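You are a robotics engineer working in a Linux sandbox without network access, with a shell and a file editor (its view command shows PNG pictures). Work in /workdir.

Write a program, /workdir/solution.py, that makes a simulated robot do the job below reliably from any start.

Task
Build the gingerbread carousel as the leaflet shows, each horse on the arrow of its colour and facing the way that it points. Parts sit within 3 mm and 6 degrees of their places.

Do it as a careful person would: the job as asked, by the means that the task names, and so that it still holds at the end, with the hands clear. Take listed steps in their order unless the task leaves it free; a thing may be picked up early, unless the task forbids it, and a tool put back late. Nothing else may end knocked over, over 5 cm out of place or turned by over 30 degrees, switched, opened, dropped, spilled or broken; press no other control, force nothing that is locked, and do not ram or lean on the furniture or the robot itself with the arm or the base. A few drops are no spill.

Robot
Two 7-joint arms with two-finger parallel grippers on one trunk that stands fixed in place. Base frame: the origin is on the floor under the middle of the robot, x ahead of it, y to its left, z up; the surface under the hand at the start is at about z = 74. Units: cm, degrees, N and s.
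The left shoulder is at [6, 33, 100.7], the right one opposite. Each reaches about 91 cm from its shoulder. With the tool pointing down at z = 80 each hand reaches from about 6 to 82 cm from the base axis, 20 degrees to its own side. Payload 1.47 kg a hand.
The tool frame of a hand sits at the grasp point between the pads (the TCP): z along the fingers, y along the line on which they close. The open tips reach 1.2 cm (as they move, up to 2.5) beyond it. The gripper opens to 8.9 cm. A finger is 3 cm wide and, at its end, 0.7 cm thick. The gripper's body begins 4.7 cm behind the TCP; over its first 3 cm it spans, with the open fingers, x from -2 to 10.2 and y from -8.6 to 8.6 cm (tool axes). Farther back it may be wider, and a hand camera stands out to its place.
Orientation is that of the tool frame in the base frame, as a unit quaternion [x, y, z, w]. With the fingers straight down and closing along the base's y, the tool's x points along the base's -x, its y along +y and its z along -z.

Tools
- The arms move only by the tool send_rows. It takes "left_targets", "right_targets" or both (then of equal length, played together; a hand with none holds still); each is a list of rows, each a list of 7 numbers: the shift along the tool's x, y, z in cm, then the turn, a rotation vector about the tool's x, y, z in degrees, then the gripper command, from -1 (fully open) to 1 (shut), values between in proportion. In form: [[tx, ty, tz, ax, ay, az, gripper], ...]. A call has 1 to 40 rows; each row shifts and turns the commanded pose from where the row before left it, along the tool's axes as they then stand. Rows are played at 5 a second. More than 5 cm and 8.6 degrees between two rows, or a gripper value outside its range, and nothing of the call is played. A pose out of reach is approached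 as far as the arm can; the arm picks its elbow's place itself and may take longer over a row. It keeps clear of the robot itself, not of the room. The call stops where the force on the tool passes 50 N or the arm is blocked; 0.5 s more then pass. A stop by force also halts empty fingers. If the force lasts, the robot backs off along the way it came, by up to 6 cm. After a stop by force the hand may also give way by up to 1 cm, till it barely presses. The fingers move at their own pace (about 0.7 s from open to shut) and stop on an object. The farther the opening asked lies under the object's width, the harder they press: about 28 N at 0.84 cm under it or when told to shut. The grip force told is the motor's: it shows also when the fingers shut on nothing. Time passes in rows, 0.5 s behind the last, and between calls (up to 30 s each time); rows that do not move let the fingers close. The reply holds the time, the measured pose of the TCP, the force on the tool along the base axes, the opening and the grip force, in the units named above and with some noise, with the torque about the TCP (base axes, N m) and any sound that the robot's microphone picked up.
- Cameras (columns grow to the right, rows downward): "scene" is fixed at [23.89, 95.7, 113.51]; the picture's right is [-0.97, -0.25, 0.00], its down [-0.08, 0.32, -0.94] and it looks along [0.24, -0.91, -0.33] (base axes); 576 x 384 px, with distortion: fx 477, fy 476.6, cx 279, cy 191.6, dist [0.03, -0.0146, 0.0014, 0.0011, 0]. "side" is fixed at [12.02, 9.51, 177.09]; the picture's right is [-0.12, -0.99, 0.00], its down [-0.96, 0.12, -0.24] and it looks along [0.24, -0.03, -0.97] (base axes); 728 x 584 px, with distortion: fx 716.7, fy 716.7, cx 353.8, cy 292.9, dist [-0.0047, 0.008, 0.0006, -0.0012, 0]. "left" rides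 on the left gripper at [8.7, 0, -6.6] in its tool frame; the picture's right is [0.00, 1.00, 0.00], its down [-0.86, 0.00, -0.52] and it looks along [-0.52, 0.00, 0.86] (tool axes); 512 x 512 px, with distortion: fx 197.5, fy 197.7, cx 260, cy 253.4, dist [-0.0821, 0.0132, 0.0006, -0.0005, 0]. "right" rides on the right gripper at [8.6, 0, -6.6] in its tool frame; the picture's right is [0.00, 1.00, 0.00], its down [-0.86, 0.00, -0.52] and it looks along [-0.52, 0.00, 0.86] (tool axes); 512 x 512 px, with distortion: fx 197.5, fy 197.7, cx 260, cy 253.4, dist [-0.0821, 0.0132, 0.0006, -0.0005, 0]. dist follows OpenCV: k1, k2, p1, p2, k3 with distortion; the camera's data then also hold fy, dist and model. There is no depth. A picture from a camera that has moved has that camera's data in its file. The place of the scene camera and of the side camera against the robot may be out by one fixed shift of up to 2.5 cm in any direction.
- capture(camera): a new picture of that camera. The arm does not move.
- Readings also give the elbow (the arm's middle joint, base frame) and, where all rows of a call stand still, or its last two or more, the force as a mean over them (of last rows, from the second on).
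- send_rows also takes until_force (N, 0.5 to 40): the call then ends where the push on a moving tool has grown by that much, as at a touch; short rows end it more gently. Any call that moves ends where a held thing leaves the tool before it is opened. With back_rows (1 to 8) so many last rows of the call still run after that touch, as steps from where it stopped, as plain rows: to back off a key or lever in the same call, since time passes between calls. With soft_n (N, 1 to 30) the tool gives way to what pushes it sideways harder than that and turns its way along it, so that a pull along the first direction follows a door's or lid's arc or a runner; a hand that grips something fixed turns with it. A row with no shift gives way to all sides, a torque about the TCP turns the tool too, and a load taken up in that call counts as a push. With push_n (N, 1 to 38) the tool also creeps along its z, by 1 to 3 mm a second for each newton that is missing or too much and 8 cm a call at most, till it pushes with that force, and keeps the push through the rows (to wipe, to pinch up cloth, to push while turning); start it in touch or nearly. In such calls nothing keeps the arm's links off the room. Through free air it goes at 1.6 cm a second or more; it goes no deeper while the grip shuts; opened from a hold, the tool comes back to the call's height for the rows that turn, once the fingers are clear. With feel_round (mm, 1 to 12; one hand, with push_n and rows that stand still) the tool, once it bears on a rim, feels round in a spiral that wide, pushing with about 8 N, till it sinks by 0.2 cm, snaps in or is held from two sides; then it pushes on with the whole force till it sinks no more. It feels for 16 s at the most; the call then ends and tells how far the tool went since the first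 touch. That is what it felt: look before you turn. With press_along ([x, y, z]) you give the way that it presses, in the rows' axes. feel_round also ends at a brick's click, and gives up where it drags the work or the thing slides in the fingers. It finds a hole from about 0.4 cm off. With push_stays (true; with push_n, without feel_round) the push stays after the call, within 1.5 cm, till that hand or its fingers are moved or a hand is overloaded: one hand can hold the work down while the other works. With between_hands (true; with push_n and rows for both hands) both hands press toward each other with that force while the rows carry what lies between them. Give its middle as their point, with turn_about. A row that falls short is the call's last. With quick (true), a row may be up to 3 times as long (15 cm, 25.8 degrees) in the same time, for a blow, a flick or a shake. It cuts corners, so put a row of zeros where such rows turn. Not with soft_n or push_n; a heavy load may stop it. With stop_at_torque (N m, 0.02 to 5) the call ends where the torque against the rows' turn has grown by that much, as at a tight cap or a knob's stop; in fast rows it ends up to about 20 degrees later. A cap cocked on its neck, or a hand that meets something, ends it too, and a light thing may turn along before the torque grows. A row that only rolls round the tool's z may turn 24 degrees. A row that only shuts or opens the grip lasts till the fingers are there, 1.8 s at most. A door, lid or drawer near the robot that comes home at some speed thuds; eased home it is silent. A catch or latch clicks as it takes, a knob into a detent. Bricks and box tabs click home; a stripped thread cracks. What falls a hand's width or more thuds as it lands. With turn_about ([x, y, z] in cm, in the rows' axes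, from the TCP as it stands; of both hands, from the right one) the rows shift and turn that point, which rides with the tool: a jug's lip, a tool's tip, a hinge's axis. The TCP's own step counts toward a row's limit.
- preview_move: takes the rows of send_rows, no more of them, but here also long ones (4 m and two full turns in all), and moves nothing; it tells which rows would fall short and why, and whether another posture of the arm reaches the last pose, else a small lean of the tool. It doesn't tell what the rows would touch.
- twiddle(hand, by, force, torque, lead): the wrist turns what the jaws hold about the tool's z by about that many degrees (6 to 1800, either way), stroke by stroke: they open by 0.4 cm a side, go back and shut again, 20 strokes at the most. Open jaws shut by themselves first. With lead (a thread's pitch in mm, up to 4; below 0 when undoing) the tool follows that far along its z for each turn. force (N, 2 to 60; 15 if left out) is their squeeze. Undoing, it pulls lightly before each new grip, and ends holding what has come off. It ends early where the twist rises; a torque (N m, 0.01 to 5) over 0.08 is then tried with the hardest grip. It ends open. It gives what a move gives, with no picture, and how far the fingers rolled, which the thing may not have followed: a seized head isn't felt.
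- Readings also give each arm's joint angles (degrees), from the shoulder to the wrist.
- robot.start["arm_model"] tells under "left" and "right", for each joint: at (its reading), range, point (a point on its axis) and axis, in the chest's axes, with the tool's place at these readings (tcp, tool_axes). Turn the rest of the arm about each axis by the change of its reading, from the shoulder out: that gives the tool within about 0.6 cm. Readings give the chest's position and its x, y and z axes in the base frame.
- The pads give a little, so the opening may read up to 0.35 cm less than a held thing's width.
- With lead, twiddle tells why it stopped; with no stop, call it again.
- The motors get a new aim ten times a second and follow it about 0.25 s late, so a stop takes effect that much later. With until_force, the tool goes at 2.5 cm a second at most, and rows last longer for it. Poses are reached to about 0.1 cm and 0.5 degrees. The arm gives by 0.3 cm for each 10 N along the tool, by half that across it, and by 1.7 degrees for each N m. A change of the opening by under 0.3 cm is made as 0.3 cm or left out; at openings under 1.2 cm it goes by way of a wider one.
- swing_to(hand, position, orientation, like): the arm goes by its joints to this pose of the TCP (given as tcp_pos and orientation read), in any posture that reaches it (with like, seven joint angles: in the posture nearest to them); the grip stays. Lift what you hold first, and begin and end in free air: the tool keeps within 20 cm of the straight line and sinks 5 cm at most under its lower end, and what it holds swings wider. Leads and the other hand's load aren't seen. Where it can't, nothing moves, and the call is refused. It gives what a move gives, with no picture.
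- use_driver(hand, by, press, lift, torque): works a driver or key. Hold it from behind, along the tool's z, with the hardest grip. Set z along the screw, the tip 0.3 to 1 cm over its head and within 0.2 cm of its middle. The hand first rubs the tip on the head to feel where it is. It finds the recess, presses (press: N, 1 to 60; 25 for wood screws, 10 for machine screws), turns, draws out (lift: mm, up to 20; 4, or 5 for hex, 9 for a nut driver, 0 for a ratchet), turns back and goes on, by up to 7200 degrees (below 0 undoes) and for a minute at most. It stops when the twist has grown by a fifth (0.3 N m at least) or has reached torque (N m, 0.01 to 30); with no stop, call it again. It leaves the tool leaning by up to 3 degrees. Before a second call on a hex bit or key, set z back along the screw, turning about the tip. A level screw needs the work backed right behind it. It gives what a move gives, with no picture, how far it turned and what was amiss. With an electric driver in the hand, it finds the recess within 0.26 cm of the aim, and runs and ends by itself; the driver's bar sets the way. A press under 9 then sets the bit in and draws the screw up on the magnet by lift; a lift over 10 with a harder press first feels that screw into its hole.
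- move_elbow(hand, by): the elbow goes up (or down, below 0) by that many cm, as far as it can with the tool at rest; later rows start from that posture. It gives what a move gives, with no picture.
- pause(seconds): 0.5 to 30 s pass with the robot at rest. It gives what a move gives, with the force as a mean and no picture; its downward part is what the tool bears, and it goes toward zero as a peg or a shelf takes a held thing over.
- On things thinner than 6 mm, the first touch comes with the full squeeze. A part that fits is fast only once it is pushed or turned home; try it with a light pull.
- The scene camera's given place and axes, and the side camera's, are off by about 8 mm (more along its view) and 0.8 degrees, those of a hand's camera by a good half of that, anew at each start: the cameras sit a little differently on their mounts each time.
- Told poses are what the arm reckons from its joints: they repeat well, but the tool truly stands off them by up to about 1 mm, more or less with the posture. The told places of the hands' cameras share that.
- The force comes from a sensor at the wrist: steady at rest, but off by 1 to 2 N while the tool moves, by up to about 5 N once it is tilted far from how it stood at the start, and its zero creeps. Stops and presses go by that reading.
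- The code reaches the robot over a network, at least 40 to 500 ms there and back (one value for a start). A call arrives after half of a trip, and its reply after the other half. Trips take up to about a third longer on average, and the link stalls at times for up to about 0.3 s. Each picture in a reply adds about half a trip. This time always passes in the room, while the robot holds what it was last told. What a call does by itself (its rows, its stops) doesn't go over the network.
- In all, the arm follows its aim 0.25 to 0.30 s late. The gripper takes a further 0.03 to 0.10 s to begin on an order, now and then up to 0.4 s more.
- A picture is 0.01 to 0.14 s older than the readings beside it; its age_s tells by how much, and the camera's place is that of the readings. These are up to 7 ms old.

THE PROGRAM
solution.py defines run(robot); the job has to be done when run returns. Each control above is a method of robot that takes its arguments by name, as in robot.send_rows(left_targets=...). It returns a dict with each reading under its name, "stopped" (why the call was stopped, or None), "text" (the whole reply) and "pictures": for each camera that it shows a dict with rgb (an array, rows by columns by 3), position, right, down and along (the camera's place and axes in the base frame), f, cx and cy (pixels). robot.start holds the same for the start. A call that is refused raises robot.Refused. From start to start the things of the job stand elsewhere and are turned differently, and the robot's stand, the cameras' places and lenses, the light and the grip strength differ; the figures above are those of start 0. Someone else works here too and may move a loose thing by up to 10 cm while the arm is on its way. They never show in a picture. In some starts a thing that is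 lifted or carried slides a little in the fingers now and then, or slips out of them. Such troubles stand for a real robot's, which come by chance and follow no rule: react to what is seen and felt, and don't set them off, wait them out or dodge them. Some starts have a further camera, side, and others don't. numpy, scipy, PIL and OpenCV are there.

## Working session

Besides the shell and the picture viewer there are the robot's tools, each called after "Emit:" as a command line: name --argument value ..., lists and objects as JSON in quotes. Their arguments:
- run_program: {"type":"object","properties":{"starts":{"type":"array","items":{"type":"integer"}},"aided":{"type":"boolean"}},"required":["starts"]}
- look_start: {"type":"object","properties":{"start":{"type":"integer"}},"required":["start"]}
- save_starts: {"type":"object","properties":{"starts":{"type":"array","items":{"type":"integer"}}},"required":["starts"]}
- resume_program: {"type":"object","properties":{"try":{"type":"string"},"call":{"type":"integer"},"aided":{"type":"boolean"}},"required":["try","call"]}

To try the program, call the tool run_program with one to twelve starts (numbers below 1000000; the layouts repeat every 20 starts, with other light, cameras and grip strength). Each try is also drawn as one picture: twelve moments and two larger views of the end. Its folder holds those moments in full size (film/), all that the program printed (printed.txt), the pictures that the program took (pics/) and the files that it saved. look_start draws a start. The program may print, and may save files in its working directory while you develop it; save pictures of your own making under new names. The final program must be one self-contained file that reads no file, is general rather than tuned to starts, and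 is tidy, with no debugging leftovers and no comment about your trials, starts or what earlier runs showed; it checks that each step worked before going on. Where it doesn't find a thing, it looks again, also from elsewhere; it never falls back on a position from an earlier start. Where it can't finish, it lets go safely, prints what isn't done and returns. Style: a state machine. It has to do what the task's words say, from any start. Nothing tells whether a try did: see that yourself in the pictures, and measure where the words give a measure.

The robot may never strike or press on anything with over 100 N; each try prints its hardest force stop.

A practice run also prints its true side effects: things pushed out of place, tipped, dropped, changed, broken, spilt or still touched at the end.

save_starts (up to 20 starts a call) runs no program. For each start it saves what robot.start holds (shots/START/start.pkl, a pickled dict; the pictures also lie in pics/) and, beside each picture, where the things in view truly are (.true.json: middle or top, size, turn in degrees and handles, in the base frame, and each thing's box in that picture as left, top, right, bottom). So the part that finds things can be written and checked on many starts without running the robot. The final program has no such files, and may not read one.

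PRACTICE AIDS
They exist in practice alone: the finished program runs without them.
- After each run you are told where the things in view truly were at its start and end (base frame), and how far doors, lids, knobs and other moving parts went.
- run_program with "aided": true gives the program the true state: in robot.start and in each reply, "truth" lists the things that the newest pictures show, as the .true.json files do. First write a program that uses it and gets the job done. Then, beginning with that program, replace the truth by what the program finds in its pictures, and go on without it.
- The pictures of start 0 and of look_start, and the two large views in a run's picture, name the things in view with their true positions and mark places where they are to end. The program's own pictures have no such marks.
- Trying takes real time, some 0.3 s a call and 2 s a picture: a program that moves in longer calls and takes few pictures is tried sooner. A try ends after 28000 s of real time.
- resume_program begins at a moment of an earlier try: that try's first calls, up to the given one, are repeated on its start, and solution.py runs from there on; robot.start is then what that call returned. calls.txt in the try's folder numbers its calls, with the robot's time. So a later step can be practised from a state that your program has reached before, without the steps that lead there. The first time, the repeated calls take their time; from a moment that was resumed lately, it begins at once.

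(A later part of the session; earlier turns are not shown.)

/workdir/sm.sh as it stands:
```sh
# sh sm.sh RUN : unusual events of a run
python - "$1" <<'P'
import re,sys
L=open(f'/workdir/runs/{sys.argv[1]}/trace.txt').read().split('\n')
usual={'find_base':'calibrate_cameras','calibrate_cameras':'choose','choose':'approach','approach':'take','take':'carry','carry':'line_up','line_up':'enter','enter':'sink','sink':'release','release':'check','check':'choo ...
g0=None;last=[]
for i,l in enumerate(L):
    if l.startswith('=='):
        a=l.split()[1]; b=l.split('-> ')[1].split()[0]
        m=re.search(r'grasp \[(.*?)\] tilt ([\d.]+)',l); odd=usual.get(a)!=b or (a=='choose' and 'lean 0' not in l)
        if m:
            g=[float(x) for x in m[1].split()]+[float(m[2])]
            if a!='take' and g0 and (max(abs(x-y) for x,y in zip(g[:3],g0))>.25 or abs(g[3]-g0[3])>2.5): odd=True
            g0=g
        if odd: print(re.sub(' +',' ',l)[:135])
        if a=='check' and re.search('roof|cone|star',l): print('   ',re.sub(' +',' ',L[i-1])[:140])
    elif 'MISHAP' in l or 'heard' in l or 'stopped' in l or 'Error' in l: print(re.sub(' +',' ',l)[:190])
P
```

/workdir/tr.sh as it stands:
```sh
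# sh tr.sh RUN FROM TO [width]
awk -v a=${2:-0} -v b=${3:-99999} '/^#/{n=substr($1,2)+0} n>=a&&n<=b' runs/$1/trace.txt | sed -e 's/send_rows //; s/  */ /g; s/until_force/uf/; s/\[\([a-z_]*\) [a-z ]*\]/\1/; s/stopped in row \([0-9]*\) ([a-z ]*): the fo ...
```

Emit:
run_program --starts '[30,31,32,33,34,35,36,37,38,39,40,41]'

```text
start 30: the program ran to its end; ended at 956 s after 443 calls; force stops 0; side effects: none; picture: runs/032_start30/film.png
truly, at the start (base frame, cm): gingerbread base middle [47.3, 4.0, 76.9], turned -90.0 degrees; pink gingerbread horse middle [50.6, -29.2, 79.0], turned -180.0 degrees; blue gingerbread horse middle [50.4, -13.6, 79.0], turned 0.0 degrees; green gingerbread horse middle [50.6, -34.4, 79.0], turned 0.0 degrees; yellow gingerbread horse middle [50.5, -18.8, 79.0], turned -180.0 degrees; purple gingerbread horse middle [50.5, -24.0, 79.0], turned 0.0 degrees; wafer column middle [32.7, 20.4, 80.8], turned -90.0 degrees; candy stick middle [36.0, -17.7, 82.6], turned -90.0 degrees; gumdrop middle [30.5, 14.3, 76.5], turned -90.0 degrees; candy stick middle [36.0, -22.3, 82.6], turned -90.0 degrees; gumdrop middle [30.6, 9.1, 76.5], turned -90.0 degrees; candy stick middle [36.0, -26.9, 82.6], turned -90.0 degrees; gumdrop middle [30.6, 3.9, 76.5], turned -90.0 degrees; candy stick middle [36.1, -31.5, 82.6], turned -90.0 degrees; gumdrop middle [30.6, -1.3, 76.5], turned -90.0 degrees; candy stick middle [36.1, -36.1, 82.6], turned -90.0 degrees
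truly, at the end (base frame, cm): gingerbread base middle [47.3, 4.0, 76.9], turned -90.0 degrees; pink gingerbread horse middle [40.9, 4.0, 79.8], turned -90.0 degrees; blue gingerbread horse middle [45.3, -2.1, 79.8], turned -17.0 degrees; green gingerbread horse middle [52.5, 0.2, 79.8], turned 55.0 degrees; yellow gingerbread horse middle [52.5, 7.8, 79.8], turned 127.0 degrees; purple gingerbread horse middle [45.3, 10.0, 79.8], turned -162.0 degrees; wafer column middle [47.3, 4.0, 82.2], turned -89.0 degrees; candy stick middle [49.6, 11.4, 82.6], turned -60.0 degrees; gumdrop middle [49.8, -3.5, 88.3], turned -61.0 degrees; candy stick middle [40.9, 8.5, 82.6], turned -90.0 degrees; gumdrop middle [40.9, 8.5, 88.3], turned -14.0 degrees; candy stick middle [55.1, 4.0, 82.6], turned -105.0 degrees; gumdrop middle [55.1, 4.0, 88.3], turned 61.0 degrees; candy stick middle [41.0, -0.6, 82.6], turned -91.0 degrees; gumdrop middle [49.7, 11.4, 88.3], turned -46.0 degrees; candy stick middle [49.8, -3.4, 82.6], turned -59.0 degrees
real 1793 s

start 31: the program ran to its end; ended at 944 s after 433 calls; force stops 0; side effects: none; picture: runs/032_start31/film.png
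truly, at the start (base frame, cm): gingerbread base middle [42.8, 14.6, 76.9], turned -90.0 degrees; pink gingerbread horse middle [45.6, -18.6, 79.0], turned 180.0 degrees; blue gingerbread horse middle [45.7, -3.0, 79.0], turned 0.0 degrees; green gingerbread horse middle [45.5, -23.8, 79.0], turned 0.0 degrees; yellow gingerbread horse middle [45.6, -8.2, 79.0], turned 180.0 degrees; purple gingerbread horse middle [45.6, -13.4, 79.0], turned 0.0 degrees; wafer column middle [28.4, 31.2, 80.8], turned -90.0 degrees; candy stick middle [31.2, -6.9, 82.6], turned -90.0 degrees; gumdrop middle [26.2, 25.1, 76.5], turned -90.0 degrees; candy stick middle [31.1, -11.5, 82.6], turned -90.0 degrees; gumdrop middle [26.1, 19.9, 76.5], turned -90.0 degrees; candy stick middle [31.1, -16.1, 82.6], turned -90.0 degrees; gumdrop middle [26.1, 14.7, 76.5], turned -90.0 degrees; candy stick middle [31.1, -20.7, 82.6], turned -90.0 degrees; gumdrop middle [26.1, 9.5, 76.5], turned -90.0 degrees; candy stick middle [31.0, -25.3, 82.6], turned -90.0 degrees
truly, at the end (base frame, cm): gingerbread base middle [42.8, 14.6, 76.9], turned -90.0 degrees; pink gingerbread horse middle [36.4, 14.7, 79.8], turned -90.0 degrees; blue gingerbread horse middle [40.8, 8.5, 79.8], turned -17.0 degrees; green gingerbread horse middle [48.0, 10.8, 79.8], turned 54.0 degrees; yellow gingerbread horse middle [48.0, 18.3, 79.8], turned 126.0 degrees; purple gingerbread horse middle [40.9, 20.7, 79.8], turned -162.0 degrees; wafer column middle [42.8, 14.6, 82.2], turned -120.0 degrees; candy stick middle [45.3, 22.0, 82.6], turned -45.0 degrees; gumdrop middle [36.4, 10.1, 88.3], turned -137.0 degrees; candy stick middle [36.5, 19.2, 82.6], turned -60.0 degrees; gumdrop middle [45.2, 22.1, 88.3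], turned 2.0 degrees; candy stick middle [50.6, 14.5, 82.6], turned -76.0 degrees; gumdrop middle [50.6, 14.5, 88.3], turned 75.0 degrees; candy stick middle [36.4, 10.1, 82.6], turned -75.0 degrees; gumdrop middle [36.6, 19.2, 88.3], turned -47.0 degrees; candy stick middle [45.1, 7.2, 82.6], turned -61.0 degrees
real 1738 s

start 32: the program ran to its end; ended at 875 s after 451 calls; force stops 0; side effects: none; picture: runs/032_start32/film.png
truly, at the start (base frame, cm): gingerbread base middle [43.4, 8.0, 76.9], turned -90.0 degrees; pink gingerbread horse middle [46.5, -25.2, 79.0], turned -180.0 degrees; blue gingerbread horse middle [46.5, -9.6, 79.0], turned 0.0 degrees; green gingerbread horse middle [46.5, -30.4, 79.0], turned 0.0 degrees; yellow gingerbread horse middle [46.5, -14.8, 79.0], turned -180.0 degrees; purple gingerbread horse middle [46.5, -20.0, 79.0], turned 0.0 degrees; wafer column middle [28.9, 24.4, 80.8], turned -90.0 degrees; candy stick middle [32.0, -13.7, 82.6], turned -90.0 degrees; gumdrop middle [26.7, 18.3, 76.5], turned -90.0 degrees; candy stick middle [32.0, -18.3, 82.6], turned -90.0 degrees; gumdrop middle [26.7, 13.1, 76.5], turned -90.0 degrees; candy stick middle [32.0, -22.9, 82.6], turned -90.0 degrees; gumdrop middle [26.7, 7.9, 76.5], turned -90.0 degrees; candy stick middle [32.0, -27.5, 82.6], turned -90.0 degrees; gumdrop middle [26.7, 2.7, 76.5], turned -90.0 degrees; candy stick middle [32.0, -32.1, 82.6], turned -90.0 degrees
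truly, at the end (base frame, cm): gingerbread base middle [43.4, 8.0, 76.9], turned -90.0 degrees; pink gingerbread horse middle [37.0, 7.9, 79.8], turned -89.0 degrees; blue gingerbread horse middle [41.5, 1.9, 79.8], turned -18.0 degrees; green gingerbread horse middle [48.6, 4.2, 79.8], turned 54.0 degrees; yellow gingerbread horse middle [48.6, 11.7, 79.8], turned 127.0 degrees; purple gingerbread horse middle [41.4, 14.0, 79.8], turned -162.0 degrees; wafer column middle [43.4, 7.9, 82.2], turned -104.0 degrees; candy stick middle [45.8, 15.4, 82.6], turned -60.0 degrees; gumdrop middle [37.1, 3.4, 88.3], turned -62.0 degrees; candy stick middle [37.1, 12.5, 82.6], turned -59.0 degrees; gumdrop middle [37.0, 12.6, 88.3], turned -14.0 degrees; candy stick middle [51.3, 8.0, 82.6], turned -90.0 degrees; gumdrop middle [51.3, 8.0, 88.3], turned 60.0 degrees; candy stick middle [37.1, 3.4, 82.6], turned -90.0 degrees; gumdrop middle [45.7, 15.4, 88.3], turned -47.0 degrees; candy stick middle [45.8, 0.5, 82.6], turned -45.0 degrees
real 1718 s

start 33: the program ran to its end; ended at 935 s after 486 calls; force stops 0; side effects: none; picture: runs/032_start33/film.png
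truly, at the start (base frame, cm): gingerbread base middle [43.1, 11.7, 76.9], turned -90.0 degrees; pink gingerbread horse middle [46.4, -21.4, 79.0], turned -180.0 degrees; blue gingerbread horse middle [46.3, -5.8, 79.0], turned 0.0 degrees; green gingerbread horse middle [46.4, -26.6, 79.0], turned 0.0 degrees; yellow gingerbread horse middle [46.3, -11.0, 79.0], turned -180.0 degrees; purple gingerbread horse middle [46.3, -16.2, 79.0], turned 0.0 degrees; wafer column middle [28.5, 28.1, 80.8], turned -90.0 degrees; candy stick middle [31.8, -10.0, 82.6], turned -90.0 degrees; gumdrop middle [26.3, 22.0, 76.5], turned -90.0 degrees; candy stick middle [31.8, -14.6, 82.6], turned -90.0 degrees; gumdrop middle [26.4, 16.8, 76.5], turned -90.0 degrees; candy stick middle [31.9, -19.2, 82.6], turned -90.0 degrees; gumdrop middle [26.4, 11.6, 76.5], turned -90.0 degrees; candy stick middle [31.9, -23.8, 82.6], turned -90.0 degrees; gumdrop middle [26.5, 6.4, 76.5], turned -90.0 degrees; candy stick middle [31.9, -28.4, 82.6], turned -90.0 degrees
truly, at the end (base frame, cm): gingerbread base middle [43.1, 11.7, 76.9], turned -90.0 degrees; pink gingerbread horse middle [36.7, 11.7, 79.8], turned -90.0 degrees; blue gingerbread horse middle [41.2, 5.6, 79.8], turned -17.0 degrees; green gingerbread horse middle [48.3, 8.0, 79.8], turned 54.0 degrees; yellow gingerbread horse middle [48.3, 15.5, 79.8], turned 126.0 degrees; purple gingerbread horse middle [41.1, 17.8, 79.8], turned -162.0 degrees; wafer column middle [43.1, 11.7, 82.2], turned -105.0 degrees; candy stick middle [45.5, 19.2, 82.6], turned -44.0 degrees; gumdrop middle [45.7, 4.3, 88.3], turned -117.0 degrees; candy stick middle [36.8, 16.3, 82.6], turned -60.0 degrees; gumdrop middle [36.8, 16.2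, 88.3], turned -14.0 degrees; candy stick middle [50.9, 11.8, 82.6], turned -59.0 degrees; gumdrop middle [51.0, 11.8, 88.3], turned 60.0 degrees; candy stick middle [36.9, 7.1, 82.6], turned -74.0 degrees; gumdrop middle [45.5, 19.1, 88.3], turned -31.0 degrees; candy stick middle [45.6, 4.3, 82.6], turned -60.0 degrees
real 1829 s

start 34: the program ran to its end; ended at 899 s after 446 calls; force stops 0; side effects: none; picture: runs/032_start34/film.png
truly, at the start (base frame, cm): gingerbread base middle [42.8, 7.7, 76.9], turned -90.0 degrees; pink gingerbread horse middle [45.6, -25.5, 79.0], turned 180.0 degrees; blue gingerbread horse middle [45.7, -9.9, 79.0], turned 0.0 degrees; green gingerbread horse middle [45.6, -30.7, 79.0], turned 0.0 degrees; yellow gingerbread horse middle [45.7, -15.1, 79.0], turned 180.0 degrees; purple gingerbread horse middle [45.7, -20.3, 79.0], turned 0.0 degrees; wafer column middle [28.3, 24.3, 80.8], turned -90.0 degrees; candy stick middle [31.2, -13.8, 82.6], turned -90.0 degrees; gumdrop middle [26.1, 18.2, 76.5], turned -90.0 degrees; candy stick middle [31.2, -18.4, 82.6], turned -90.0 degrees; gumdrop middle [26.1, 13.0, 76.5], turned -90.0 degrees; candy stick middle [31.1, -23.0, 82.6], turned -90.0 degrees; gumdrop middle [26.1, 7.8, 76.5], turned -90.0 degrees; candy stick middle [31.1, -27.6, 82.6], turned -90.0 degrees; gumdrop middle [26.1, 2.6, 76.5], turned -90.0 degrees; candy stick middle [31.1, -32.2, 82.6], turned -90.0 degrees
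truly, at the end (base frame, cm): gingerbread base middle [42.8, 7.7, 76.9], turned -90.0 degrees; pink gingerbread horse middle [36.4, 7.8, 79.8], turned -90.0 degrees; blue gingerbread horse middle [40.8, 1.6, 79.8], turned -18.0 degrees; green gingerbread horse middle [47.9, 3.9, 79.8], turned 54.0 degrees; yellow gingerbread horse middle [48.0, 11.5, 79.8], turned 126.0 degrees; purple gingerbread horse middle [40.9, 13.8, 79.8], turned -161.0 degrees; wafer column middle [42.8, 7.7, 82.2], turned -105.0 degrees; candy stick middle [45.2, 15.1, 82.6], turned -60.0 degrees; gumdrop middle [36.4, 3.2, 88.3], turned -62.0 degrees; candy stick middle [36.5, 12.3, 82.6], turned -60.0 degrees; gumdrop middle [45.2, 15.2, 88.3], turned -14.0 degrees; candy stick middle [50.6, 7.7, 82.6], turned -90.0 degrees; gumdrop middle [50.6, 7.7, 88.3], turned 59.0 degrees; candy stick middle [36.5, 3.2, 82.6], turned -91.0 degrees; gumdrop middle [36.5, 12.3, 88.3], turned -48.0 degrees; candy stick middle [45.2, 0.3, 82.6], turned -46.0 degrees
real 1690 s

start 35: the program ran to its end; ended at 919 s after 428 calls; force stops 0; side effects: none; picture: runs/032_start35/film.png
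truly, at the start (base frame, cm): gingerbread base middle [43.1, 13.9, 76.9], turned -89.0 degrees; pink gingerbread horse middle [46.7, -19.3, 79.0], turned -179.0 degrees; blue gingerbread horse middle [46.4, -3.7, 79.0], turned 1.0 degrees; green gingerbread horse middle [46.8, -24.5, 79.0], turned 1.0 degrees; yellow gingerbread horse middle [46.5, -8.9, 79.0], turned -179.0 degrees; purple gingerbread horse middle [46.6, -14.1, 79.0], turned 1.0 degrees; wafer column middle [28.3, 30.1, 80.8], turned -89.0 degrees; candy stick middle [32.0, -7.9, 82.6], turned -89.0 degrees; gumdrop middle [26.2, 24.0, 76.5], turned -89.0 degrees; candy stick middle [32.1, -12.5, 82.6], turned -89.0 degrees; gumdrop middle [26.3, 18.8, 76.5], turned -89.0 degrees; candy stick middle [32.2, -17.1, 82.6], turned -89.0 degrees; gumdrop middle [26.4, 13.6, 76.5], turned -89.0 degrees; candy stick middle [32.3, -21.7, 82.6], turned -89.0 degrees; gumdrop middle [26.5, 8.4, 76.5], turned -89.0 degrees; candy stick middle [32.4, -26.3, 82.6], turned -89.0 degrees
truly, at the end (base frame, cm): gingerbread base middle [43.1, 13.9, 76.9], turned -89.0 degrees; pink gingerbread horse middle [36.7, 13.8, 79.8], turned -89.0 degrees; blue gingerbread horse middle [41.2, 7.7, 79.8], turned -17.0 degrees; green gingerbread horse middle [48.4, 10.2, 79.8], turned 55.0 degrees; yellow gingerbread horse middle [48.2, 17.8, 79.8], turned 127.0 degrees; purple gingerbread horse middle [41.0, 19.9, 79.8], turned -162.0 degrees; wafer column middle [43.1, 13.9, 82.2], turned -104.0 degrees; candy stick middle [45.4, 21.4, 82.6], turned -44.0 degrees; gumdrop middle [45.5, 6.6, 88.3], turned -135.0 degrees; candy stick middle [36.8, 18.4, 82.6], turned -60.0 degrees; gumdrop middle [36.9, 18.3,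 88.3], turned -13.0 degrees; candy stick middle [50.9, 14.0, 82.6], turned -59.0 degrees; gumdrop middle [51.0, 14.1, 88.3], turned 61.0 degrees; candy stick middle [36.9, 9.2, 82.6], turned -74.0 degrees; gumdrop middle [45.5, 21.4, 88.3], turned -32.0 degrees; candy stick middle [45.6, 6.5, 82.6], turned -59.0 degrees
Stopped: the cone lies where it cannot be picked up
Not done: cone, star
real 1786 s

start 36: the program ran to its end; ended at 893 s after 450 calls; force stops 0; side effects: none; picture: runs/032_start36/film.png
truly, at the start (base frame, cm): gingerbread base middle [42.7, 6.1, 76.9], turned -89.0 degrees; pink gingerbread horse middle [46.1, -27.1, 79.0], turned -179.0 degrees; blue gingerbread horse middle [45.9, -11.5, 79.0], turned 1.0 degrees; green gingerbread horse middle [46.2, -32.3, 79.0], turned 1.0 degrees; yellow gingerbread horse middle [46.0, -16.7, 79.0], turned -179.0 degrees; purple gingerbread horse middle [46.0, -21.9, 79.0], turned 1.0 degrees; wafer column middle [28.0, 22.4, 80.8], turned -89.0 degrees; candy stick middle [31.5, -15.6, 82.6], turned -89.0 degrees; gumdrop middle [25.9, 16.3, 76.5], turned -89.0 degrees; candy stick middle [31.5, -20.2, 82.6], turned -89.0 degrees; gumdrop middle [25.9, 11.1, 76.5], turned -89.0 degrees; candy stick middle [31.6, -24.8, 82.6], turned -89.0 degrees; gumdrop middle [26.0, 5.9, 76.5], turned -89.0 degrees; candy stick middle [31.6, -29.4, 82.6], turned -89.0 degrees; gumdrop middle [26.1, 0.7, 76.5], turned -89.0 degrees; candy stick middle [31.7, -34.0, 82.6], turned -89.0 degrees
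truly, at the end (base frame, cm): gingerbread base middle [42.7, 6.1, 76.9], turned -89.0 degrees; pink gingerbread horse middle [36.3, 6.0, 79.8], turned -88.0 degrees; blue gingerbread horse middle [40.8, 0.0, 79.8], turned -17.0 degrees; green gingerbread horse middle [47.9, 2.4, 79.8], turned 54.0 degrees; yellow gingerbread horse middle [47.9, 9.9, 79.8], turned 127.0 degrees; purple gingerbread horse middle [40.7, 12.1, 79.8], turned -161.0 degrees; wafer column middle [42.7, 6.1, 82.2], turned -88.0 degrees; candy stick middle [45.0, 13.5, 82.6], turned -59.0 degrees; gumdrop middle [36.6, 1.4, 88.3], turned -63.0 degrees; candy stick middle [36.3, 10.6, 82.6], turned -74.0 degrees; gumdrop middle [45.1, 13.6, 88.3], turned -11.0 degrees; candy stick middle [50.5, 6.2, 82.6], turned -90.0 degrees; gumdrop middle [50.6, 6.1, 88.3], turned 61.0 degrees; candy stick middle [36.5, 1.4, 82.6], turned -90.0 degrees; gumdrop middle [36.3, 10.6, 88.3], turned -59.0 degrees; candy stick middle [45.2, -1.3, 82.6], turned -45.0 degrees
real 1760 s

start 37: the program ran to its end; ended at 890 s after 459 calls; force stops 0; side effects: none; picture: runs/032_start37/film.png
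truly, at the start (base frame, cm): gingerbread base middle [43.5, 3.7, 76.9], turned -90.0 degrees; pink gingerbread horse middle [46.7, -29.4, 79.0], turned -180.0 degrees; blue gingerbread horse middle [46.6, -13.8, 79.0], turned 0.0 degrees; green gingerbread horse middle [46.7, -34.6, 79.0], turned 0.0 degrees; yellow gingerbread horse middle [46.6, -19.0, 79.0], turned -180.0 degrees; purple gingerbread horse middle [46.6, -24.2, 79.0], turned 0.0 degrees; wafer column middle [28.9, 20.2, 80.8], turned -90.0 degrees; candy stick middle [32.1, -17.9, 82.6], turned -90.0 degrees; gumdrop middle [26.7, 14.0, 76.5], turned -90.0 degrees; candy stick middle [32.1, -22.5, 82.6], turned -90.0 degrees; gumdrop middle [26.7, 8.8, 76.5], turned -90.0 degrees; candy stick middle [32.2, -27.1, 82.6], turned -90.0 degrees; gumdrop middle [26.8, 3.6, 76.5], turned -90.0 degrees; candy stick middle [32.2, -31.7, 82.6], turned -90.0 degrees; gumdrop middle [26.8, -1.6, 76.5], turned -90.0 degrees; candy stick middle [32.2, -36.3, 82.6], turned -90.0 degrees
truly, at the end (base frame, cm): gingerbread base middle [43.5, 3.7, 76.9], turned -90.0 degrees; pink gingerbread horse middle [37.1, 3.7, 79.8], turned -89.0 degrees; blue gingerbread horse middle [41.5, -2.4, 79.8], turned -18.0 degrees; green gingerbread horse middle [48.7, 0.0, 79.8], turned 54.0 degrees; yellow gingerbread horse middle [48.6, 7.5, 79.8], turned 127.0 degrees; purple gingerbread horse middle [41.4, 9.8, 79.8], turned -161.0 degrees; wafer column middle [43.5, 3.7, 82.2], turned -104.0 degrees; candy stick middle [45.8, 11.2, 82.6], turned -59.0 degrees; gumdrop middle [45.9, -3.7, 88.3], turned -61.0 degrees; candy stick middle [37.2, 8.3, 82.6], turned -75.0 degrees; gumdrop middle [37.1, 8.3, 88.3],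 turned -28.0 degrees; candy stick middle [51.3, 3.8, 82.6], turned -90.0 degrees; gumdrop middle [51.3, 3.8, 88.3], turned 60.0 degrees; candy stick middle [37.2, -0.9, 82.6], turned -90.0 degrees; gumdrop middle [45.9, 11.2, 88.3], turned -46.0 degrees; candy stick middle [45.9, -3.7, 82.6], turned -45.0 degrees
real 1742 s

start 38: the program ran to its end; ended at 1037 s after 462 calls; force stops 0; side effects: none; picture: runs/032_start38/film.png
truly, at the start (base frame, cm): gingerbread base middle [43.2, 12.4, 76.9], turned -90.0 degrees; pink gingerbread horse middle [45.9, -20.8, 79.0], turned 180.0 degrees; blue gingerbread horse middle [46.1, -5.2, 79.0], turned 0.0 degrees; green gingerbread horse middle [45.9, -26.0, 79.0], turned 0.0 degrees; yellow gingerbread horse middle [46.0, -10.4, 79.0], turned 180.0 degrees; purple gingerbread horse middle [46.0, -15.6, 79.0], turned 0.0 degrees; wafer column middle [28.9, 29.0, 80.8], turned -90.0 degrees; candy stick middle [31.5, -9.1, 82.6], turned -90.0 degrees; gumdrop middle [26.6, 22.9, 76.5], turned -90.0 degrees; candy stick middle [31.5, -13.7, 82.6], turned -90.0 degrees; gumdrop middle [26.6, 17.7, 76.5], turned -90.0 degrees; candy stick middle [31.4, -18.3, 82.6], turned -90.0 degrees; gumdrop middle [26.5, 12.5, 76.5], turned -90.0 degrees; candy stick middle [31.4, -22.9, 82.6], turned -90.0 degrees; gumdrop middle [26.5, 7.3, 76.5], turned -90.0 degrees; candy stick middle [31.4, -27.5, 82.6], turned -90.0 degrees
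truly, at the end (base frame, cm): gingerbread base middle [43.2, 12.4, 76.9], turned -90.0 degrees; pink gingerbread horse middle [36.8, 12.4, 79.8], turned -90.0 degrees; blue gingerbread horse middle [41.2, 6.3, 79.8], turned -18.0 degrees; green gingerbread horse middle [48.3, 8.6, 79.8], turned 54.0 degrees; yellow gingerbread horse middle [48.4, 16.1, 79.8], turned 125.0 degrees; purple gingerbread horse middle [41.3, 18.5, 79.8], turned -163.0 degrees; wafer column middle [43.2, 12.4, 82.2], turned -106.0 degrees; candy stick middle [45.7, 19.8, 82.6], turned -46.0 degrees; gumdrop middle [45.6, 5.0, 88.3], turned -136.0 degrees; candy stick middle [36.9, 17.0, 82.6], turned -61.0 degrees; gumdrop middle [37.0, 17.0, 88.3], turned -14.0 degrees; candy stick middle [51.0, 12.3, 82.6], turned -61.0 degrees; gumdrop middle [51.1, 12.3, 88.3], turned 60.0 degrees; candy stick middle [36.9, 7.8, 82.6], turned -75.0 degrees; gumdrop middle [45.7, 19.8, 88.3], turned -32.0 degrees; candy stick middle [45.5, 4.9, 82.6], turned -60.0 degrees
real 2028 s

start 39: the program ran to its end; ended at 1037 s after 425 calls; force stops 0; side effects: none; picture: runs/032_start39/film.png
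truly, at the start (base frame, cm): gingerbread base middle [43.4, -7.1, 76.9], turned -90.0 degrees; pink gingerbread horse middle [46.3, -40.3, 79.0], turned 180.0 degrees; blue gingerbread horse middle [46.3, -24.7, 79.0], turned 0.0 degrees; green gingerbread horse middle [46.3, -45.5, 79.0], turned 0.0 degrees; yellow gingerbread horse middle [46.3, -29.9, 79.0], turned 180.0 degrees; purple gingerbread horse middle [46.3, -35.1, 79.0], turned 0.0 degrees; wafer column middle [28.9, 9.5, 80.8], turned -90.0 degrees; candy stick middle [31.8, -28.6, 82.6], turned -90.0 degrees; gumdrop middle [26.7, 3.4, 76.5], turned -90.0 degrees; candy stick middle [31.8, -33.2, 82.6], turned -90.0 degrees; gumdrop middle [26.7, -1.8, 76.5], turned -90.0 degrees; candy stick middle [31.8, -37.8, 82.6], turned -90.0 degrees; gumdrop middle [26.7, -7.0, 76.5], turned -90.0 degrees; candy stick middle [31.8, -42.4, 82.6], turned -90.0 degrees; gumdrop middle [26.6, -12.2, 76.5], turned -90.0 degrees; candy stick middle [31.8, -47.0, 82.6], turned -90.0 degrees
truly, at the end (base frame, cm): gingerbread base middle [43.4, -7.1, 76.9], turned -90.0 degrees; pink gingerbread horse middle [37.0, -7.1, 79.8], turned -90.0 degrees; blue gingerbread horse middle [41.3, -13.2, 79.8], turned -18.0 degrees; green gingerbread horse middle [48.5, -10.9, 79.8], turned 54.0 degrees; yellow gingerbread horse middle [48.6, -3.3, 79.8], turned 126.0 degrees; purple gingerbread horse middle [41.4, -0.9, 79.8], turned -162.0 degrees; wafer column middle [43.4, -7.1, 82.2], turned -120.0 degrees; candy stick middle [45.8, 0.4, 82.6], turned -91.0 degrees; gumdrop middle [45.7, -14.5, 88.3], turned -121.0 degrees; candy stick middle [37.0, -2.5, 82.6], turned 0.0 degrees; gumdrop middle [45.8, 0.3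, 88.3], turned -118.0 degrees; candy stick middle [51.2, -7.1, 82.6], turned -14.0 degrees; gumdrop middle [51.1, -7.1, 88.3], turned 120.0 degrees; candy stick middle [37.0, -11.6, 82.6], turned -15.0 degrees; gumdrop middle [37.0, -2.4, 88.3], turned -152.0 degrees; candy stick middle [45.7, -14.5, 82.6], turned -41.0 degrees
real 1907 s

start 40: the program ran to its end; ended at 1037 s after 452 calls; force stops 0; side effects: none; picture: runs/032_start40/film.png
truly, at the start (base frame, cm): gingerbread base middle [48.2, 13.0, 76.9], turned -90.0 degrees; pink gingerbread horse middle [51.2, -20.2, 79.0], turned -180.0 degrees; blue gingerbread horse middle [51.2, -4.6, 79.0], turned 0.0 degrees; green gingerbread horse middle [51.2, -25.4, 79.0], turned 0.0 degrees; yellow gingerbread horse middle [51.2, -9.8, 79.0], turned -180.0 degrees; purple gingerbread horse middle [51.2, -15.0, 79.0], turned 0.0 degrees; wafer column middle [33.7, 29.5, 80.8], turned -90.0 degrees; candy stick middle [36.7, -8.6, 82.6], turned -90.0 degrees; gumdrop middle [31.5, 23.4, 76.5], turned -90.0 degrees; candy stick middle [36.7, -13.2, 82.6], turned -90.0 degrees; gumdrop middle [31.5, 18.2, 76.5], turned -90.0 degrees; candy stick middle [36.7, -17.8, 82.6], turned -90.0 degrees; gumdrop middle [31.5, 13.0, 76.5], turned -90.0 degrees; candy stick middle [36.7, -22.4, 82.6], turned -90.0 degrees; gumdrop middle [31.5, 7.8, 76.5], turned -90.0 degrees; candy stick middle [36.7, -27.0, 82.6], turned -90.0 degrees
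truly, at the end (base frame, cm): gingerbread base middle [48.2, 13.0, 76.9], turned -90.0 degrees; pink gingerbread horse middle [41.8, 13.0, 79.8], turned -90.0 degrees; blue gingerbread horse middle [46.2, 6.9, 79.8], turned -17.0 degrees; green gingerbread horse middle [53.3, 9.3, 79.8], turned 54.0 degrees; yellow gingerbread horse middle [53.4, 16.8, 79.8], turned 126.0 degrees; purple gingerbread horse middle [46.2, 19.1, 79.8], turned -162.0 degrees; wafer column middle [48.2, 13.0, 82.2], turned -120.0 degrees; candy stick middle [50.6, 20.4, 82.6], turned -45.0 degrees; gumdrop middle [41.9, 8.4, 88.3], turned -137.0 degrees; candy stick middle [41.9, 17.6, 82.6], turned -60.0 degrees; gumdrop middle [50.6, 20.4, 88.3], turned 2.0 degrees; candy stick middle [56.0, 13.0, 82.6], turned -45.0 degrees; gumdrop middle [56.0, 13.1, 88.3], turned 75.0 degrees; candy stick middle [41.9, 8.4, 82.6], turned -90.0 degrees; gumdrop middle [41.9, 17.6, 88.3], turned -46.0 degrees; candy stick middle [50.6, 5.6, 82.6], turned -59.0 degrees
real 1874 s

start 41: the program ran to its end; ended at 879 s after 437 calls; force stops 0; side effects: none; picture: runs/032_start41/film.png
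truly, at the start (base frame, cm): gingerbread base middle [48.6, 1.4, 76.9], turned -90.0 degrees; pink gingerbread horse middle [51.8, -31.8, 79.0], turned -180.0 degrees; blue gingerbread horse middle [51.7, -16.2, 79.0], turned 0.0 degrees; green gingerbread horse middle [51.8, -37.0, 79.0], turned 0.0 degrees; yellow gingerbread horse middle [51.7, -21.4, 79.0], turned -180.0 degrees; purple gingerbread horse middle [51.8, -26.6, 79.0], turned 0.0 degrees; wafer column middle [33.9, 17.8, 80.8], turned -90.0 degrees; candy stick middle [37.2, -20.3, 82.6], turned -90.0 degrees; gumdrop middle [31.8, 11.7, 76.5], turned -90.0 degrees; candy stick middle [37.2, -24.9, 82.6], turned -90.0 degrees; gumdrop middle [31.8, 6.5, 76.5], turned -90.0 degrees; candy stick middle [37.3, -29.5, 82.6], turned -90.0 degrees; gumdrop middle [31.9, 1.3, 76.5], turned -90.0 degrees; candy stick middle [37.3, -34.1, 82.6], turned -90.0 degrees; gumdrop middle [31.9, -3.9, 76.5], turned -90.0 degrees; candy stick middle [37.3, -38.7, 82.6], turned -90.0 degrees
truly, at the end (base frame, cm): gingerbread base middle [48.6, 1.4, 76.9], turned -90.0 degrees; pink gingerbread horse middle [42.1, 1.4, 79.8], turned -89.0 degrees; blue gingerbread horse middle [46.7, -4.7, 79.8], turned -17.0 degrees; green gingerbread horse middle [53.8, -2.3, 79.8], turned 55.0 degrees; yellow gingerbread horse middle [53.7, 5.2, 79.8], turned 127.0 degrees; purple gingerbread horse middle [46.5, 7.5, 79.8], turned -161.0 degrees; wafer column middle [48.6, 1.4, 82.2], turned -105.0 degrees; candy stick middle [50.9, 8.9, 82.6], turned -90.0 degrees; gumdrop middle [51.1, -5.9, 88.3], turned -121.0 degrees; candy stick middle [42.2, 5.9, 82.6], turned -90.0 degrees; gumdrop middle [42.2, 5.9, 88.3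], turned -13.0 degrees; candy stick middle [56.3, 1.5, 82.6], turned -104.0 degrees; gumdrop middle [56.3, 1.5, 88.3], turned 60.0 degrees; candy stick middle [42.3, -3.2, 82.6], turned 0.0 degrees; gumdrop middle [50.9, 8.9, 88.3], turned -59.0 degrees; candy stick middle [51.0, -6.0, 82.6], turned -45.0 degrees
real 1699 s
```

```bash
cd /workdir; for s in 30 31 32 33 34 35 36 37 38 39 40 41; do echo == $s; sh sm.sh 032_start$s | grep -v "finish\|stopped in row .*the force\|stopped in row [0-9]* (.*): *the *f\{0,1\} *$" | sed 's/\[[^]]*\] rel//' | cut -c1-135; done
```

```text
== 30
     fit roof sup 0.83 n 1478  [-0.002 0.009 7.953] yaw -0.1 tilt 0.1
     fit cone sup 0.84 n 151  [0.01 0.018 8.893] yaw -31.9 tilt 0.7
     fit star sup 0.81 n 71  [ 0.086 -0.052 12.707] yaw 88.7 tilt 1.1
== 31
#60 t150.7 [enter yellow horse] send_rows left 14 {'until_force': 2.5} [48.09, 18.4, 83.76] e(0.08 0.02 0.29) m(0.07 0.02 -0.30) F[-0.3
#205 t464.4 [sink stick] send_rows left 11 {'until_force': 2.5} [36.5, 19.25, 86.86] e(0.01 -0.07 -0.03) m(0.04 -0.03 -1.55) F[0.5, 0.1
== line_up roof -> enter n 280 cpu 2.1 grasp [0.056 0.005 3.869] tilt 0.5
     fit roof sup 0.91 n 1442  [0.011 0.049 7.947] yaw -0.1 tilt 0.1
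     fit cone sup 0.75 n 146  [-0.025 0.069 8.928] yaw -42.9 tilt 1.0
     fit star sup 0.75 n 69  [ 0.094 -0.016 12.774] yaw 90.8 tilt 0.3
== 32
#80 t177.6 [enter purple horse] send_rows right 15 {'until_force': 2.5} [41.47, 14.1, 83.91] e(0.02 0.02 0.48) m(0.03 0.03 -0.20) F[-0.
#81 t179.1 [enter purple horse] send_rows right 8 {'until_force': 2.5} [41.46, 14.11, 83.88] e(0.01 0.03 0.45) m(0.02 0.02 -0.23) F[-0.
== enter purple horse -> enter n 82 cpu 1.2 miss [-0.011 0.009 -0.244] grasp [-0.002 -0.094 5.687] tilt 0.5
#86 t186.7 [enter purple horse] send_rows right 14 {'until_force': 2.5} [41.48, 14.22, 84.14] e(-0.00 -0.01 0.67) m(0.01 0.12 0.02) F[-
#87 t188.1 [enter purple horse] send_rows right 11 {'until_force': 2.5} [41.47, 14.23, 84.11] e(-0.01 -0.00 0.64) m(-0.00 0.13 -0.01) F
== enter purple horse -> enter n 88 cpu 1.1 miss [ 0.012 0.164 -0.015] grasp [-0.028 -0.052 5.689] tilt 0.7
     fit roof sup 0.87 n 1495  [-0.064 -0.004 8.002] yaw -0.1 tilt 0.1
     fit cone sup 0.91 n 153  [-0.086 -0.025 8.959] yaw -29.1 tilt 0.9
     fit star sup 0.73 n 69  [-0.019 -0.004 12.902] yaw 90.7 tilt 0.2
== 33
== enter yellow horse -> sink n 60 cpu 0.8 miss [ 0.216 -0.255 -0.519] grasp [0.256 0.022 5.529] tilt 4.1
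#80 t176.3 [enter purple horse] send_rows right 15 {'until_force': 2.5} [41.14, 17.82, 83.71] e(-0.00 0.11 0.39) m(-0.00 0.04 -0.23) F[
#270 t542.1 [sink stick] send_rows right 11 {'until_force': 2.5} [45.55, 4.33, 86.8] e(-0.03 -0.04 0.02) m(-0.04 -0.04 -1.55) F[0.1, -0
     fit roof sup 0.89 n 1524  [0.017 0.05 7.995] yaw -0.1 tilt 0.1
== enter cone -> sink n 422 cpu 1.4 miss [-0.021 0.036 -0.663] grasp [-0.115 0.014 2.488] tilt 9.3
== check cone -> search n 426 cpu 1.2 
     fit cone sup 0.73 n 153  [-0.068 0.18 9.181] yaw -43.9 tilt 2.2
== search cone -> inspect n 432 cpu 9.1 [('cone', ([-0.1, 0.1], 46)), ('star', ([-11.5, -16.9], 0))][(array([ 0.142, 0.037, -0.385, 0.1
== inspect cone -> choose n 444 cpu 5.2 mid [43.543 11.712 90.537] axis [ 0.136 -0.06 0.989] y [ 0.501 -0.857 -0.121]
== line_up cone -> enter n 458 cpu 1.3 grasp [-0.147 -0.022 2.762] tilt 0.6
     fit cone sup 0.93 n 153  [0.009 0.093 8.838] yaw -152.9 tilt 0.6
     fit star sup 0.84 n 75  [ 0.093 0.053 12.991] yaw 89.7 tilt 0.8
== 34
     fit roof sup 0.85 n 1467  [-0.025 -0.005 7.995] yaw -0.1 tilt 0.1
== approach gumdrop -> choose n 381 cpu 0.4 
== approach gumdrop -> choose n 384 cpu 0.6 
     fit cone sup 0.85 n 147  [-0.058 -0.043 8.854] yaw -28.3 tilt 0.9
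     fit star sup 0.87 n 70  [ 0.055 -0.008 12.906] yaw 90.2 tilt 0.5
== 35
#62 t156.8 [sink yellow horse] send_rows left 11 {'until_force': 2.5} [48.16, 17.53, 82.46] e(0.08 -0.03 -0.11) m(0.07 -0.02 -1.61) F[0
     fit roof sup 0.92 n 1543  [-0.023 -0.024 7.9 ] yaw -0.0 tilt 0.2
== enter cone -> release n 406 cpu 1.0 miss [-0.085 0.083 -0.686] grasp [-0.259 -0.025 2.652] tilt 15.0
== check cone -> search n 409 cpu 0.8 
     fit cone sup 0.66 n 149  [-0.157 0.157 9.241] yaw -42.1 tilt 3.0
== search cone -> inspect n 415 cpu 18.6 [('cone', ([8.1, 1.9], -114)), ('star', ([-11.5, -17.0], 1))][(array([-0.3 , 0.202, -0.317, -0
== inspect cone -> choose n 426 cpu 5.0 mid [46.548 16.821 77.007] axis [-0.05 -0.373 -0.927] y [ 0.804 -0.566 0.184]
== choose cone -> plan_righting n 426 cpu 0.0 
 MISHAP the cone lies where it cannot be picked up
== plan_righting cone -> give_up n 426 cpu 0.1 
== 36
#190 t399.8 [enter stick] send_rows left 15 {'until_force': 2.5} [45.18, 13.53, 88.28] e(0.02 -0.02 0.53) m(0.06 0.00 -0.14) F[0.3, 0.0
#258 t537.7 [sink stick] send_rows right 10 {'until_force': 2.5} [36.45, 1.42, 86.81] e(0.00 -0.01 -0.01) m(-0.01 -0.05 -1.57) F[-0.3, 
== line_up roof -> enter n 293 cpu 2.0 grasp [-0.036 -0.003 3.778] tilt 0.5
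     fit roof sup 0.86 n 1479  [0.121 0.008 7.947] yaw 0.3 tilt 0.1
     fit cone sup 0.88 n 145  [0.012 0.071 8.658] yaw -29.3 tilt 0.4
     fit star sup 0.93 n 69  [ 0.137 -0.009 12.807] yaw 89.5 tilt 0.7
== 37
#86 t189.1 [enter purple horse] send_rows right 15 {'until_force': 2.5} [41.46, 9.77, 83.69] e(0.04 -0.05 0.33) m(0.06 -0.05 -0.29) F[0
#87 t190.6 [enter purple horse] send_rows right 6 {'until_force': 2.5} [41.47, 9.77, 83.69] e(0.05 -0.05 0.33) m(0.07 -0.05 -0.29) F[0.
== enter purple horse -> enter n 88 cpu 0.9 miss [ 0.036 -0.003 -0.282] grasp [ 0.034 -0.007 5.596] tilt 0.6
#92 t198.6 [enter purple horse] send_rows right 15 {'until_force': 2.5} [41.49, 9.89, 83.76] e(0.01 0.02 0.44) m(0.05 0.11 -0.21) F[0.2
#93 t200.0 [enter purple horse] send_rows right 8 {'until_force': 2.5} [41.48, 9.89, 83.74] e(0.00 0.02 0.42) m(0.04 0.11 -0.23) F[0.0,
== enter purple horse -> enter n 94 cpu 1.3 miss [ 0.033 0.035 -0.26 ] grasp [ 0.062 -0.082 5.624] tilt 1.1
#203 t413.4 [sink stick] send_rows left 11 {'until_force': 2.5} [45.78, 11.14, 86.83] e(0.12 0.02 -0.01) m(0.03 -0.02 -1.54) F[0.0, 0.4
     fit roof sup 0.86 n 1499  [-0.073 -0.007 7.901] yaw -0.0 tilt 0.1
     fit cone sup 0.88 n 151  [-0.152 -0.04 8.901] yaw -28.2 tilt 1.1
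     fit star sup 0.79 n 68  [-0.077 0.042 12.735] yaw 90.1 tilt 0.2
== 38
#106 t262.4 [enter pink horse] send_rows right 15 {'until_force': 2.5} [36.81, 12.56, 83.61] e(0.06 0.04 0.29) m(0.01 0.00 -0.35) F[-0.
     fit roof sup 0.91 n 1566  [ 0.024 -0.053 7.955] yaw 0.2 tilt 0.1
== enter cone -> enter n 434 cpu 1.0 miss [ 0.005 0.052 -0.549] grasp [-0.171 -0.01 2.369] tilt 10.2
== enter cone -> release n 436 cpu 1.5 miss [0.064 0.219 1.119] grasp [-0.174 -0.031 2.369] tilt 9.8
     fit cone sup 0.90 n 130  [-0.105 -0.05 8.776] yaw -47.6 tilt 0.3
     fit star sup 0.79 n 73  [-0.049 -0.032 12.824] yaw 89.9 tilt 0.3
== 39
#199 t512.5 [sink stick] send_rows right 11 {'until_force': 2.5} [36.97, -2.42, 86.77] e(-0.01 0.05 -0.02) m(0.04 0.06 -1.59) F[0.6, 0.
== line_up stick -> enter n 213 cpu 1.3 grasp [-0.148 0.046 11.025] tilt 0.9
     fit roof sup 0.81 n 1517  [0.047 0.024 7.975] yaw 0.2 tilt 0.1
     fit cone sup 0.82 n 159  [0.106 0.023 8.934] yaw -40.3 tilt 0.6
     fit star sup 0.89 n 69  [ 0.079 -0.028 12.971] yaw 90.0 tilt 0.3
== 40
     fit roof sup 0.89 n 1423  [-0.041 0.07 7.952] yaw -0.2 tilt 0.1
     fit cone sup 0.97 n 141  [-0.084 0.133 8.821] yaw -42.5 tilt 0.8
     fit star sup 0.83 n 66  [ 0.003 0.052 12.84 ] yaw 89.8 tilt 0.3
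== 41
#101 t226.0 [enter pink horse] send_rows right 14 {'until_force': 2.5} [42.21, 1.42, 83.71] e(0.06 -0.03 0.25) m(0.06 0.00 -0.33) F[0.3
#237 t503.7 [enter stick] send_rows right 14 {'until_force': 2.5} [42.2, -3.33, 88.25] e(-0.01 -0.02 0.41) m(0.01 -0.05 -0.20) F[0.3, -
     fit roof sup 0.83 n 1472  [0.065 0.021 7.974] yaw 0.0 tilt 0.1
     fit cone sup 0.82 n 147  [ 0.07 -0.043 8.831] yaw -11.6 tilt 0.8
     fit star sup 0.90 n 70  [ 0.179 -0.032 12.921] yaw 89.5 tilt 1.7
```

```bash
cd /workdir && sh tr.sh 032_start35 393 410 175; echo; sh tr.sh 032_start33 412 427 175 | grep -v "^ fit.*sup 0.[0-4]"
```

```text
#393 t828.1 approach left 8 [26.87, 39.7, 84.68] e(-0.02 0.00 0.01) F[0.7, 0.1, 0.7] o6.44 g0.1 
 fit cone sup 0.95 n 160 [ 0.035 -0.08 -0.006 0. 0. 1.733 -0.001] rel [-15.908 26.008 -3.012] yaw 0.5 tilt 0.0
 fit cone sup 0.94 n 251 [ 0.012 -0.076 -0.038 0. 0. 3. 0.003] rel [-15.931 26.012 -3.043] yaw 1.7 tilt 0.0
== approach cone -> take n 394 cpu 0.8 
#395 t832.6 take left 15 {'uf': 4} [26.89, 39.57, 77.96] e(-0.02 -0.05 0.03) F[0.6, 0.2, 0.7] o6.44 g0.1 
#396 t833.8 take left 1 [26.9, 39.57, 77.97] e(-0.01 -0.05 0.04) F[0.6, 0.3, 0.4] o5.24 g0.1 
#397 t835.3 take left 2 [26.9, 39.57, 77.97] e(-0.01 -0.05 0.04) F[0.6, 0.4, 0.6] o5.15 g0.0 
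#398 t836.9 take left 2 [26.9, 39.57, 77.97] e(-0.01 -0.05 0.04) F[0.4, 0.5, 0.5] o5.04 g0.1 
#399 t838.4 take left 2 [26.9, 39.57, 77.96] e(-0.01 -0.05 0.03) F[0.6, 0.5, 0.4] o5.04 g2.5 
== take cone -> carry n 399 cpu 0.0 grasp [ 0.014 -0. 2.528] tilt 0.1
#400 t844.9 carry left 29 [43.15, 13.75, 93.93] e(0.01 -0.06 -0.02) F[0.3, 0.1, 0.4] o5.04 g2.1 
#401 t846.0 carry left 2 {'uf': 3} [43.16, 13.75, 93.94] e(0.02 -0.06 -0.01) F[0.3, 0.0, 0.4] o5.04 g2.1 
== carry cone -> line_up n 401 cpu 0.0 
 fit cone sup 0.81 n 218 [-0.057 -0.03 -0.071 -0.067 1.063 -0.413 0.014] rel [-0.078 0.03 12.909] yaw -42.4 tilt 2.2
 fit cone sup 0.80 n 219 [-0.083 -0.029 -0.001 -0.049 1.494 -0.618 0.004] rel [-0.061 0.019 12.939] yaw -42.2 tilt 2.7
 fit cone sup 0.84 n 220 [-0.074 -0.03 0.038 -0.073 -0.347 -0.467 0.008] rel [-0.039 0.008 12.9 ] yaw -42.3 tilt 0.6
 fit roof sup 0.93 n 977 [ 0.076 0.041 -0.092 0.023 -0.248 0.016 0.005] rel [-0.097 0.017 7.908] yaw -0.0 tilt 0.2
 fit roof sup 0.93 n 988 [-0. -0. -0.001 0. 0. -0.002 0.005] rel [-0.058 -0.027 7.907] yaw -0.0 tilt 0.2
== line_up cone -> enter n 402 cpu 1.3 grasp [-0.068 -0.029 2.566] tilt 0.5
#403 t849.6 enter left 7 {'uf': 2.5} [43.02, 13.71, 91.85] e(-0.06 -0.06 -0.05) m(-0.08 -0.05 0.45) F[0.6, 0.1, 0.5] o5.04 g2.0 
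#404 t850.9 enter left 3 {'uf': 2.5} [43.13, 13.78, 91.74] e(0.01 -0.04 -0.01) m(0.05 0.01 0.34) F[0.7, 0.1, 0.6] o5.04 g1.8 
#405 t854.7 enter left 15 {'uf': 2.5} [43.16, 13.76, 90.8] e(0.04 -0.06 -0.01) m(0.08 -0.01 -0.60) F[0.6, 0.1, 0.6] o4.96 g0.0 
 fit cone sup 0.65 n 211 [-0.006 -0.007 0.13 -0.292 3.478 -0.813 0.003] rel [-0.142 0.057 9.672] yaw -42.0 tilt 14.5
 fit cone sup 0.59 n 209 [ 0.028 -0.041 0.055 0.015 1.531 -0.345 0.044] rel [-0.282 0.19 9.461] yaw -42.3 tilt 12.5
 fit cone sup 0.22 n 200 [ 0.073 -0.005 0.069 -0.129 -0.178 -0.206 -0.044] rel [ 0.083 -0.072 9.69 ] yaw -42.1 tilt 0.2
== enter cone -> release n 406 cpu 1.0 miss [-0.085 0.083 -0.686] grasp [-0.259 -0.025 2.652] tilt 15.0
#407 t857.0 release left 1 [43.17, 13.76, 90.81] e(0.05 -0.06 0.00) F[0.8, 0.1, 0.6] o6.44 g0.0 
#408 t859.1 release left 7 [43.08, 13.78, 97.73] e(-0.04 -0.04 -0.01) F[0.6, 0.4, 0.3] o6.47 g0.1 
== release cone -> check n 408 cpu 0.0 
 fit roof sup 0.90 n 1096 [-0.016 0.016 -0.056 0.048 -0.17 -0.052 0.019] rel [-0.039 -0.008 7.944] yaw -0.1 tilt 0.2
 fit cone sup 0.66 n 149 [-0.197 0.013 0.447 0.409 2.991 -0.045 0.029] rel [-0.157 0.157 9.241] yaw -42.1 tilt 3.0
== check cone -> search n 409 cpu 0.8 
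#410 t863.3 search swing_to left 0 [43.11, 13.88, 96.96] e(-0.01 0.06 -0.78) F[0.3, 0.1, 0.4] o6.44 g0.0 

#412 t788.5 take left 2 [27.2, 37.62, 77.83] e(0.00 -0.01 -0.01) F[0.2, -0.5, 0.5] o5.0 g1.1 
#413 t790.1 take left 2 [27.19, 37.62, 77.83] e(-0.01 -0.01 -0.01) F[0.4, -0.3, 0.4] o5.0 g0.0 
#414 t791.9 take left 2 [27.19, 37.63, 77.83] e(-0.01 0.00 -0.01) F[0.3, -0.4, 0.5] o5.0 g2.0 
== take cone -> carry n 414 cpu 0.0 grasp [0.01 0. 2.495] tilt 0.1
#415 t798.1 carry left 28 [43.09, 11.63, 93.72] e(0.02 -0.03 -0.06) F[0.3, -0.1, 0.1] o5.0 g2.2 
#416 t799.0 carry left 2 {'uf': 3} [43.09, 11.66, 93.74] e(0.02 -0.00 -0.04) F[0.1, 0.0, 0.1] o5.0 g2.0 
== carry cone -> line_up n 416 cpu 0.0 
 fit cone sup 0.85 n 195 [ 0.013 -0.004 -0.077 0.189 0.448 0.001 0.006] rel [-0.012 0.014 12.985] yaw -43.0 tilt 1.4
 fit cone sup 0.82 n 196 [-0.003 -0.008 -0.017 0.152 2.436 0.184 -0.006] rel [ 0.004 0.008 13.025] yaw -43.2 tilt 2.4
 fit cone sup 0.87 n 196 [-0.041 -0.002 -0.034 0.212 -0.166 -0.413 0.017] rel [-0.018 0.016 12.941] yaw -42.6 tilt 0.0
 fit roof sup 0.94 n 973 [ 0.058 0.041 0.008 -0.049 -0.124 -0.282 -0.02 ] rel [0.075 0.091 8.008] yaw -0.4 tilt 0.1
 fit roof sup 0.94 n 968 [-0.001 -0. -0. 0. 0. 0.005 -0.019] rel [-0.001 0.056 8.008] yaw -0.1 tilt 0.1
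== line_up cone -> enter n 417 cpu 1.4 grasp [-0.035 -0.007 2.461] tilt 0.2
#418 t802.5 enter left 7 {'uf': 2.5} [43.2, 11.78, 91.7] e(0.02 0.05 -0.06) m(0.02 0.04 0.44) F[0.3, -0.4, 0.5] o5.0 g2.2 
#419 t803.7 enter left 3 {'uf': 2.5} [43.1, 11.68, 91.62] e(-0.07 -0.02 0.01) m(-0.08 -0.06 0.36) F[0.4, -0.2, 0.1] o5.0 g1.5 
#420 t804.7 enter left 2 {'uf': 2.5} [43.21, 11.74, 91.53] e(-0.02 -0.00 -0.02) m(0.03 0.00 0.27) F[0.3, -0.3, 0.5] o5.0 g2.7 
#421 t808.1 enter left 14 {'uf': 2.5} [43.24, 11.75, 90.62] e(0.01 0.01 -0.06) m(0.06 0.01 -0.64) F[-0.1, -0.1, 0.4] o4.96 g0.7 
 fit cone sup 0.90 n 200 [0.018 0.031 0.042 0.347 2.732 1.081 0.007] rel [-0.022 0.093 9.795] yaw -43.5 tilt 9.3
 fit cone sup 0.88 n 198 [ 0.051 0.037 -0.03 0.523 -1.648 1.137 0.039] rel [-0.103 0.141 9.672] yaw -43.5 tilt 7.7
 fit cone sup 0.63 n 194 [ 0.088 0.02 0.078 -0.065 -0.833 0.005 0.002] rel [0.107 0.016 9.744] yaw -42.3 tilt 0.8
== enter cone -> sink n 422 cpu 1.4 miss [-0.021 0.036 -0.663] grasp [-0.115 0.014 2.488] tilt 9.3
#423 t812.1 sink left 10 {'uf': 2.5} [43.26, 11.71, 89.76] e(0.03 -0.03 -0.03) m(-0.00 -0.00 -1.52) F[0.1, -0.2, 1.0] o4.96 g1.2 
== sink cone -> release n 423 cpu 0.0 miss [-0.001 -0.004 -1.523]
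#424 t813.1 release left 1 [43.26, 11.71, 89.75] e(0.03 -0.03 -0.04) F[0.1, -0.5, 0.5] o6.52 g0.2 
#425 t815.1 release left 7 [43.21, 11.76, 96.89] e(-0.02 0.02 -0.02) F[0.1, -0.3, 0.2] o6.52 g0.2 
== release cone -> check n 425 cpu 0.0 
 fit roof sup 0.93 n 1095 [-0.004 0.023 0.022 -0.077 -0.107 -0.029 -0.007] rel [0.013 0.073 8.022] yaw -0.2 tilt 0.1
 fit cone sup 0.73 n 153 [-0.151 0.07 0.309 -0.529 2.219 -0.358 0.016] rel [-0.068 0.18 9.181] yaw -43.9 tilt 2.2
== check cone -> search n 426 cpu 1.2 
#427 t819.5 search swing_to left 0 [43.12, 11.66, 96.85] e(-0.11 -0.08 -0.06) F[0.0, -0.3, 0.6] o6.52 g0.1 
```

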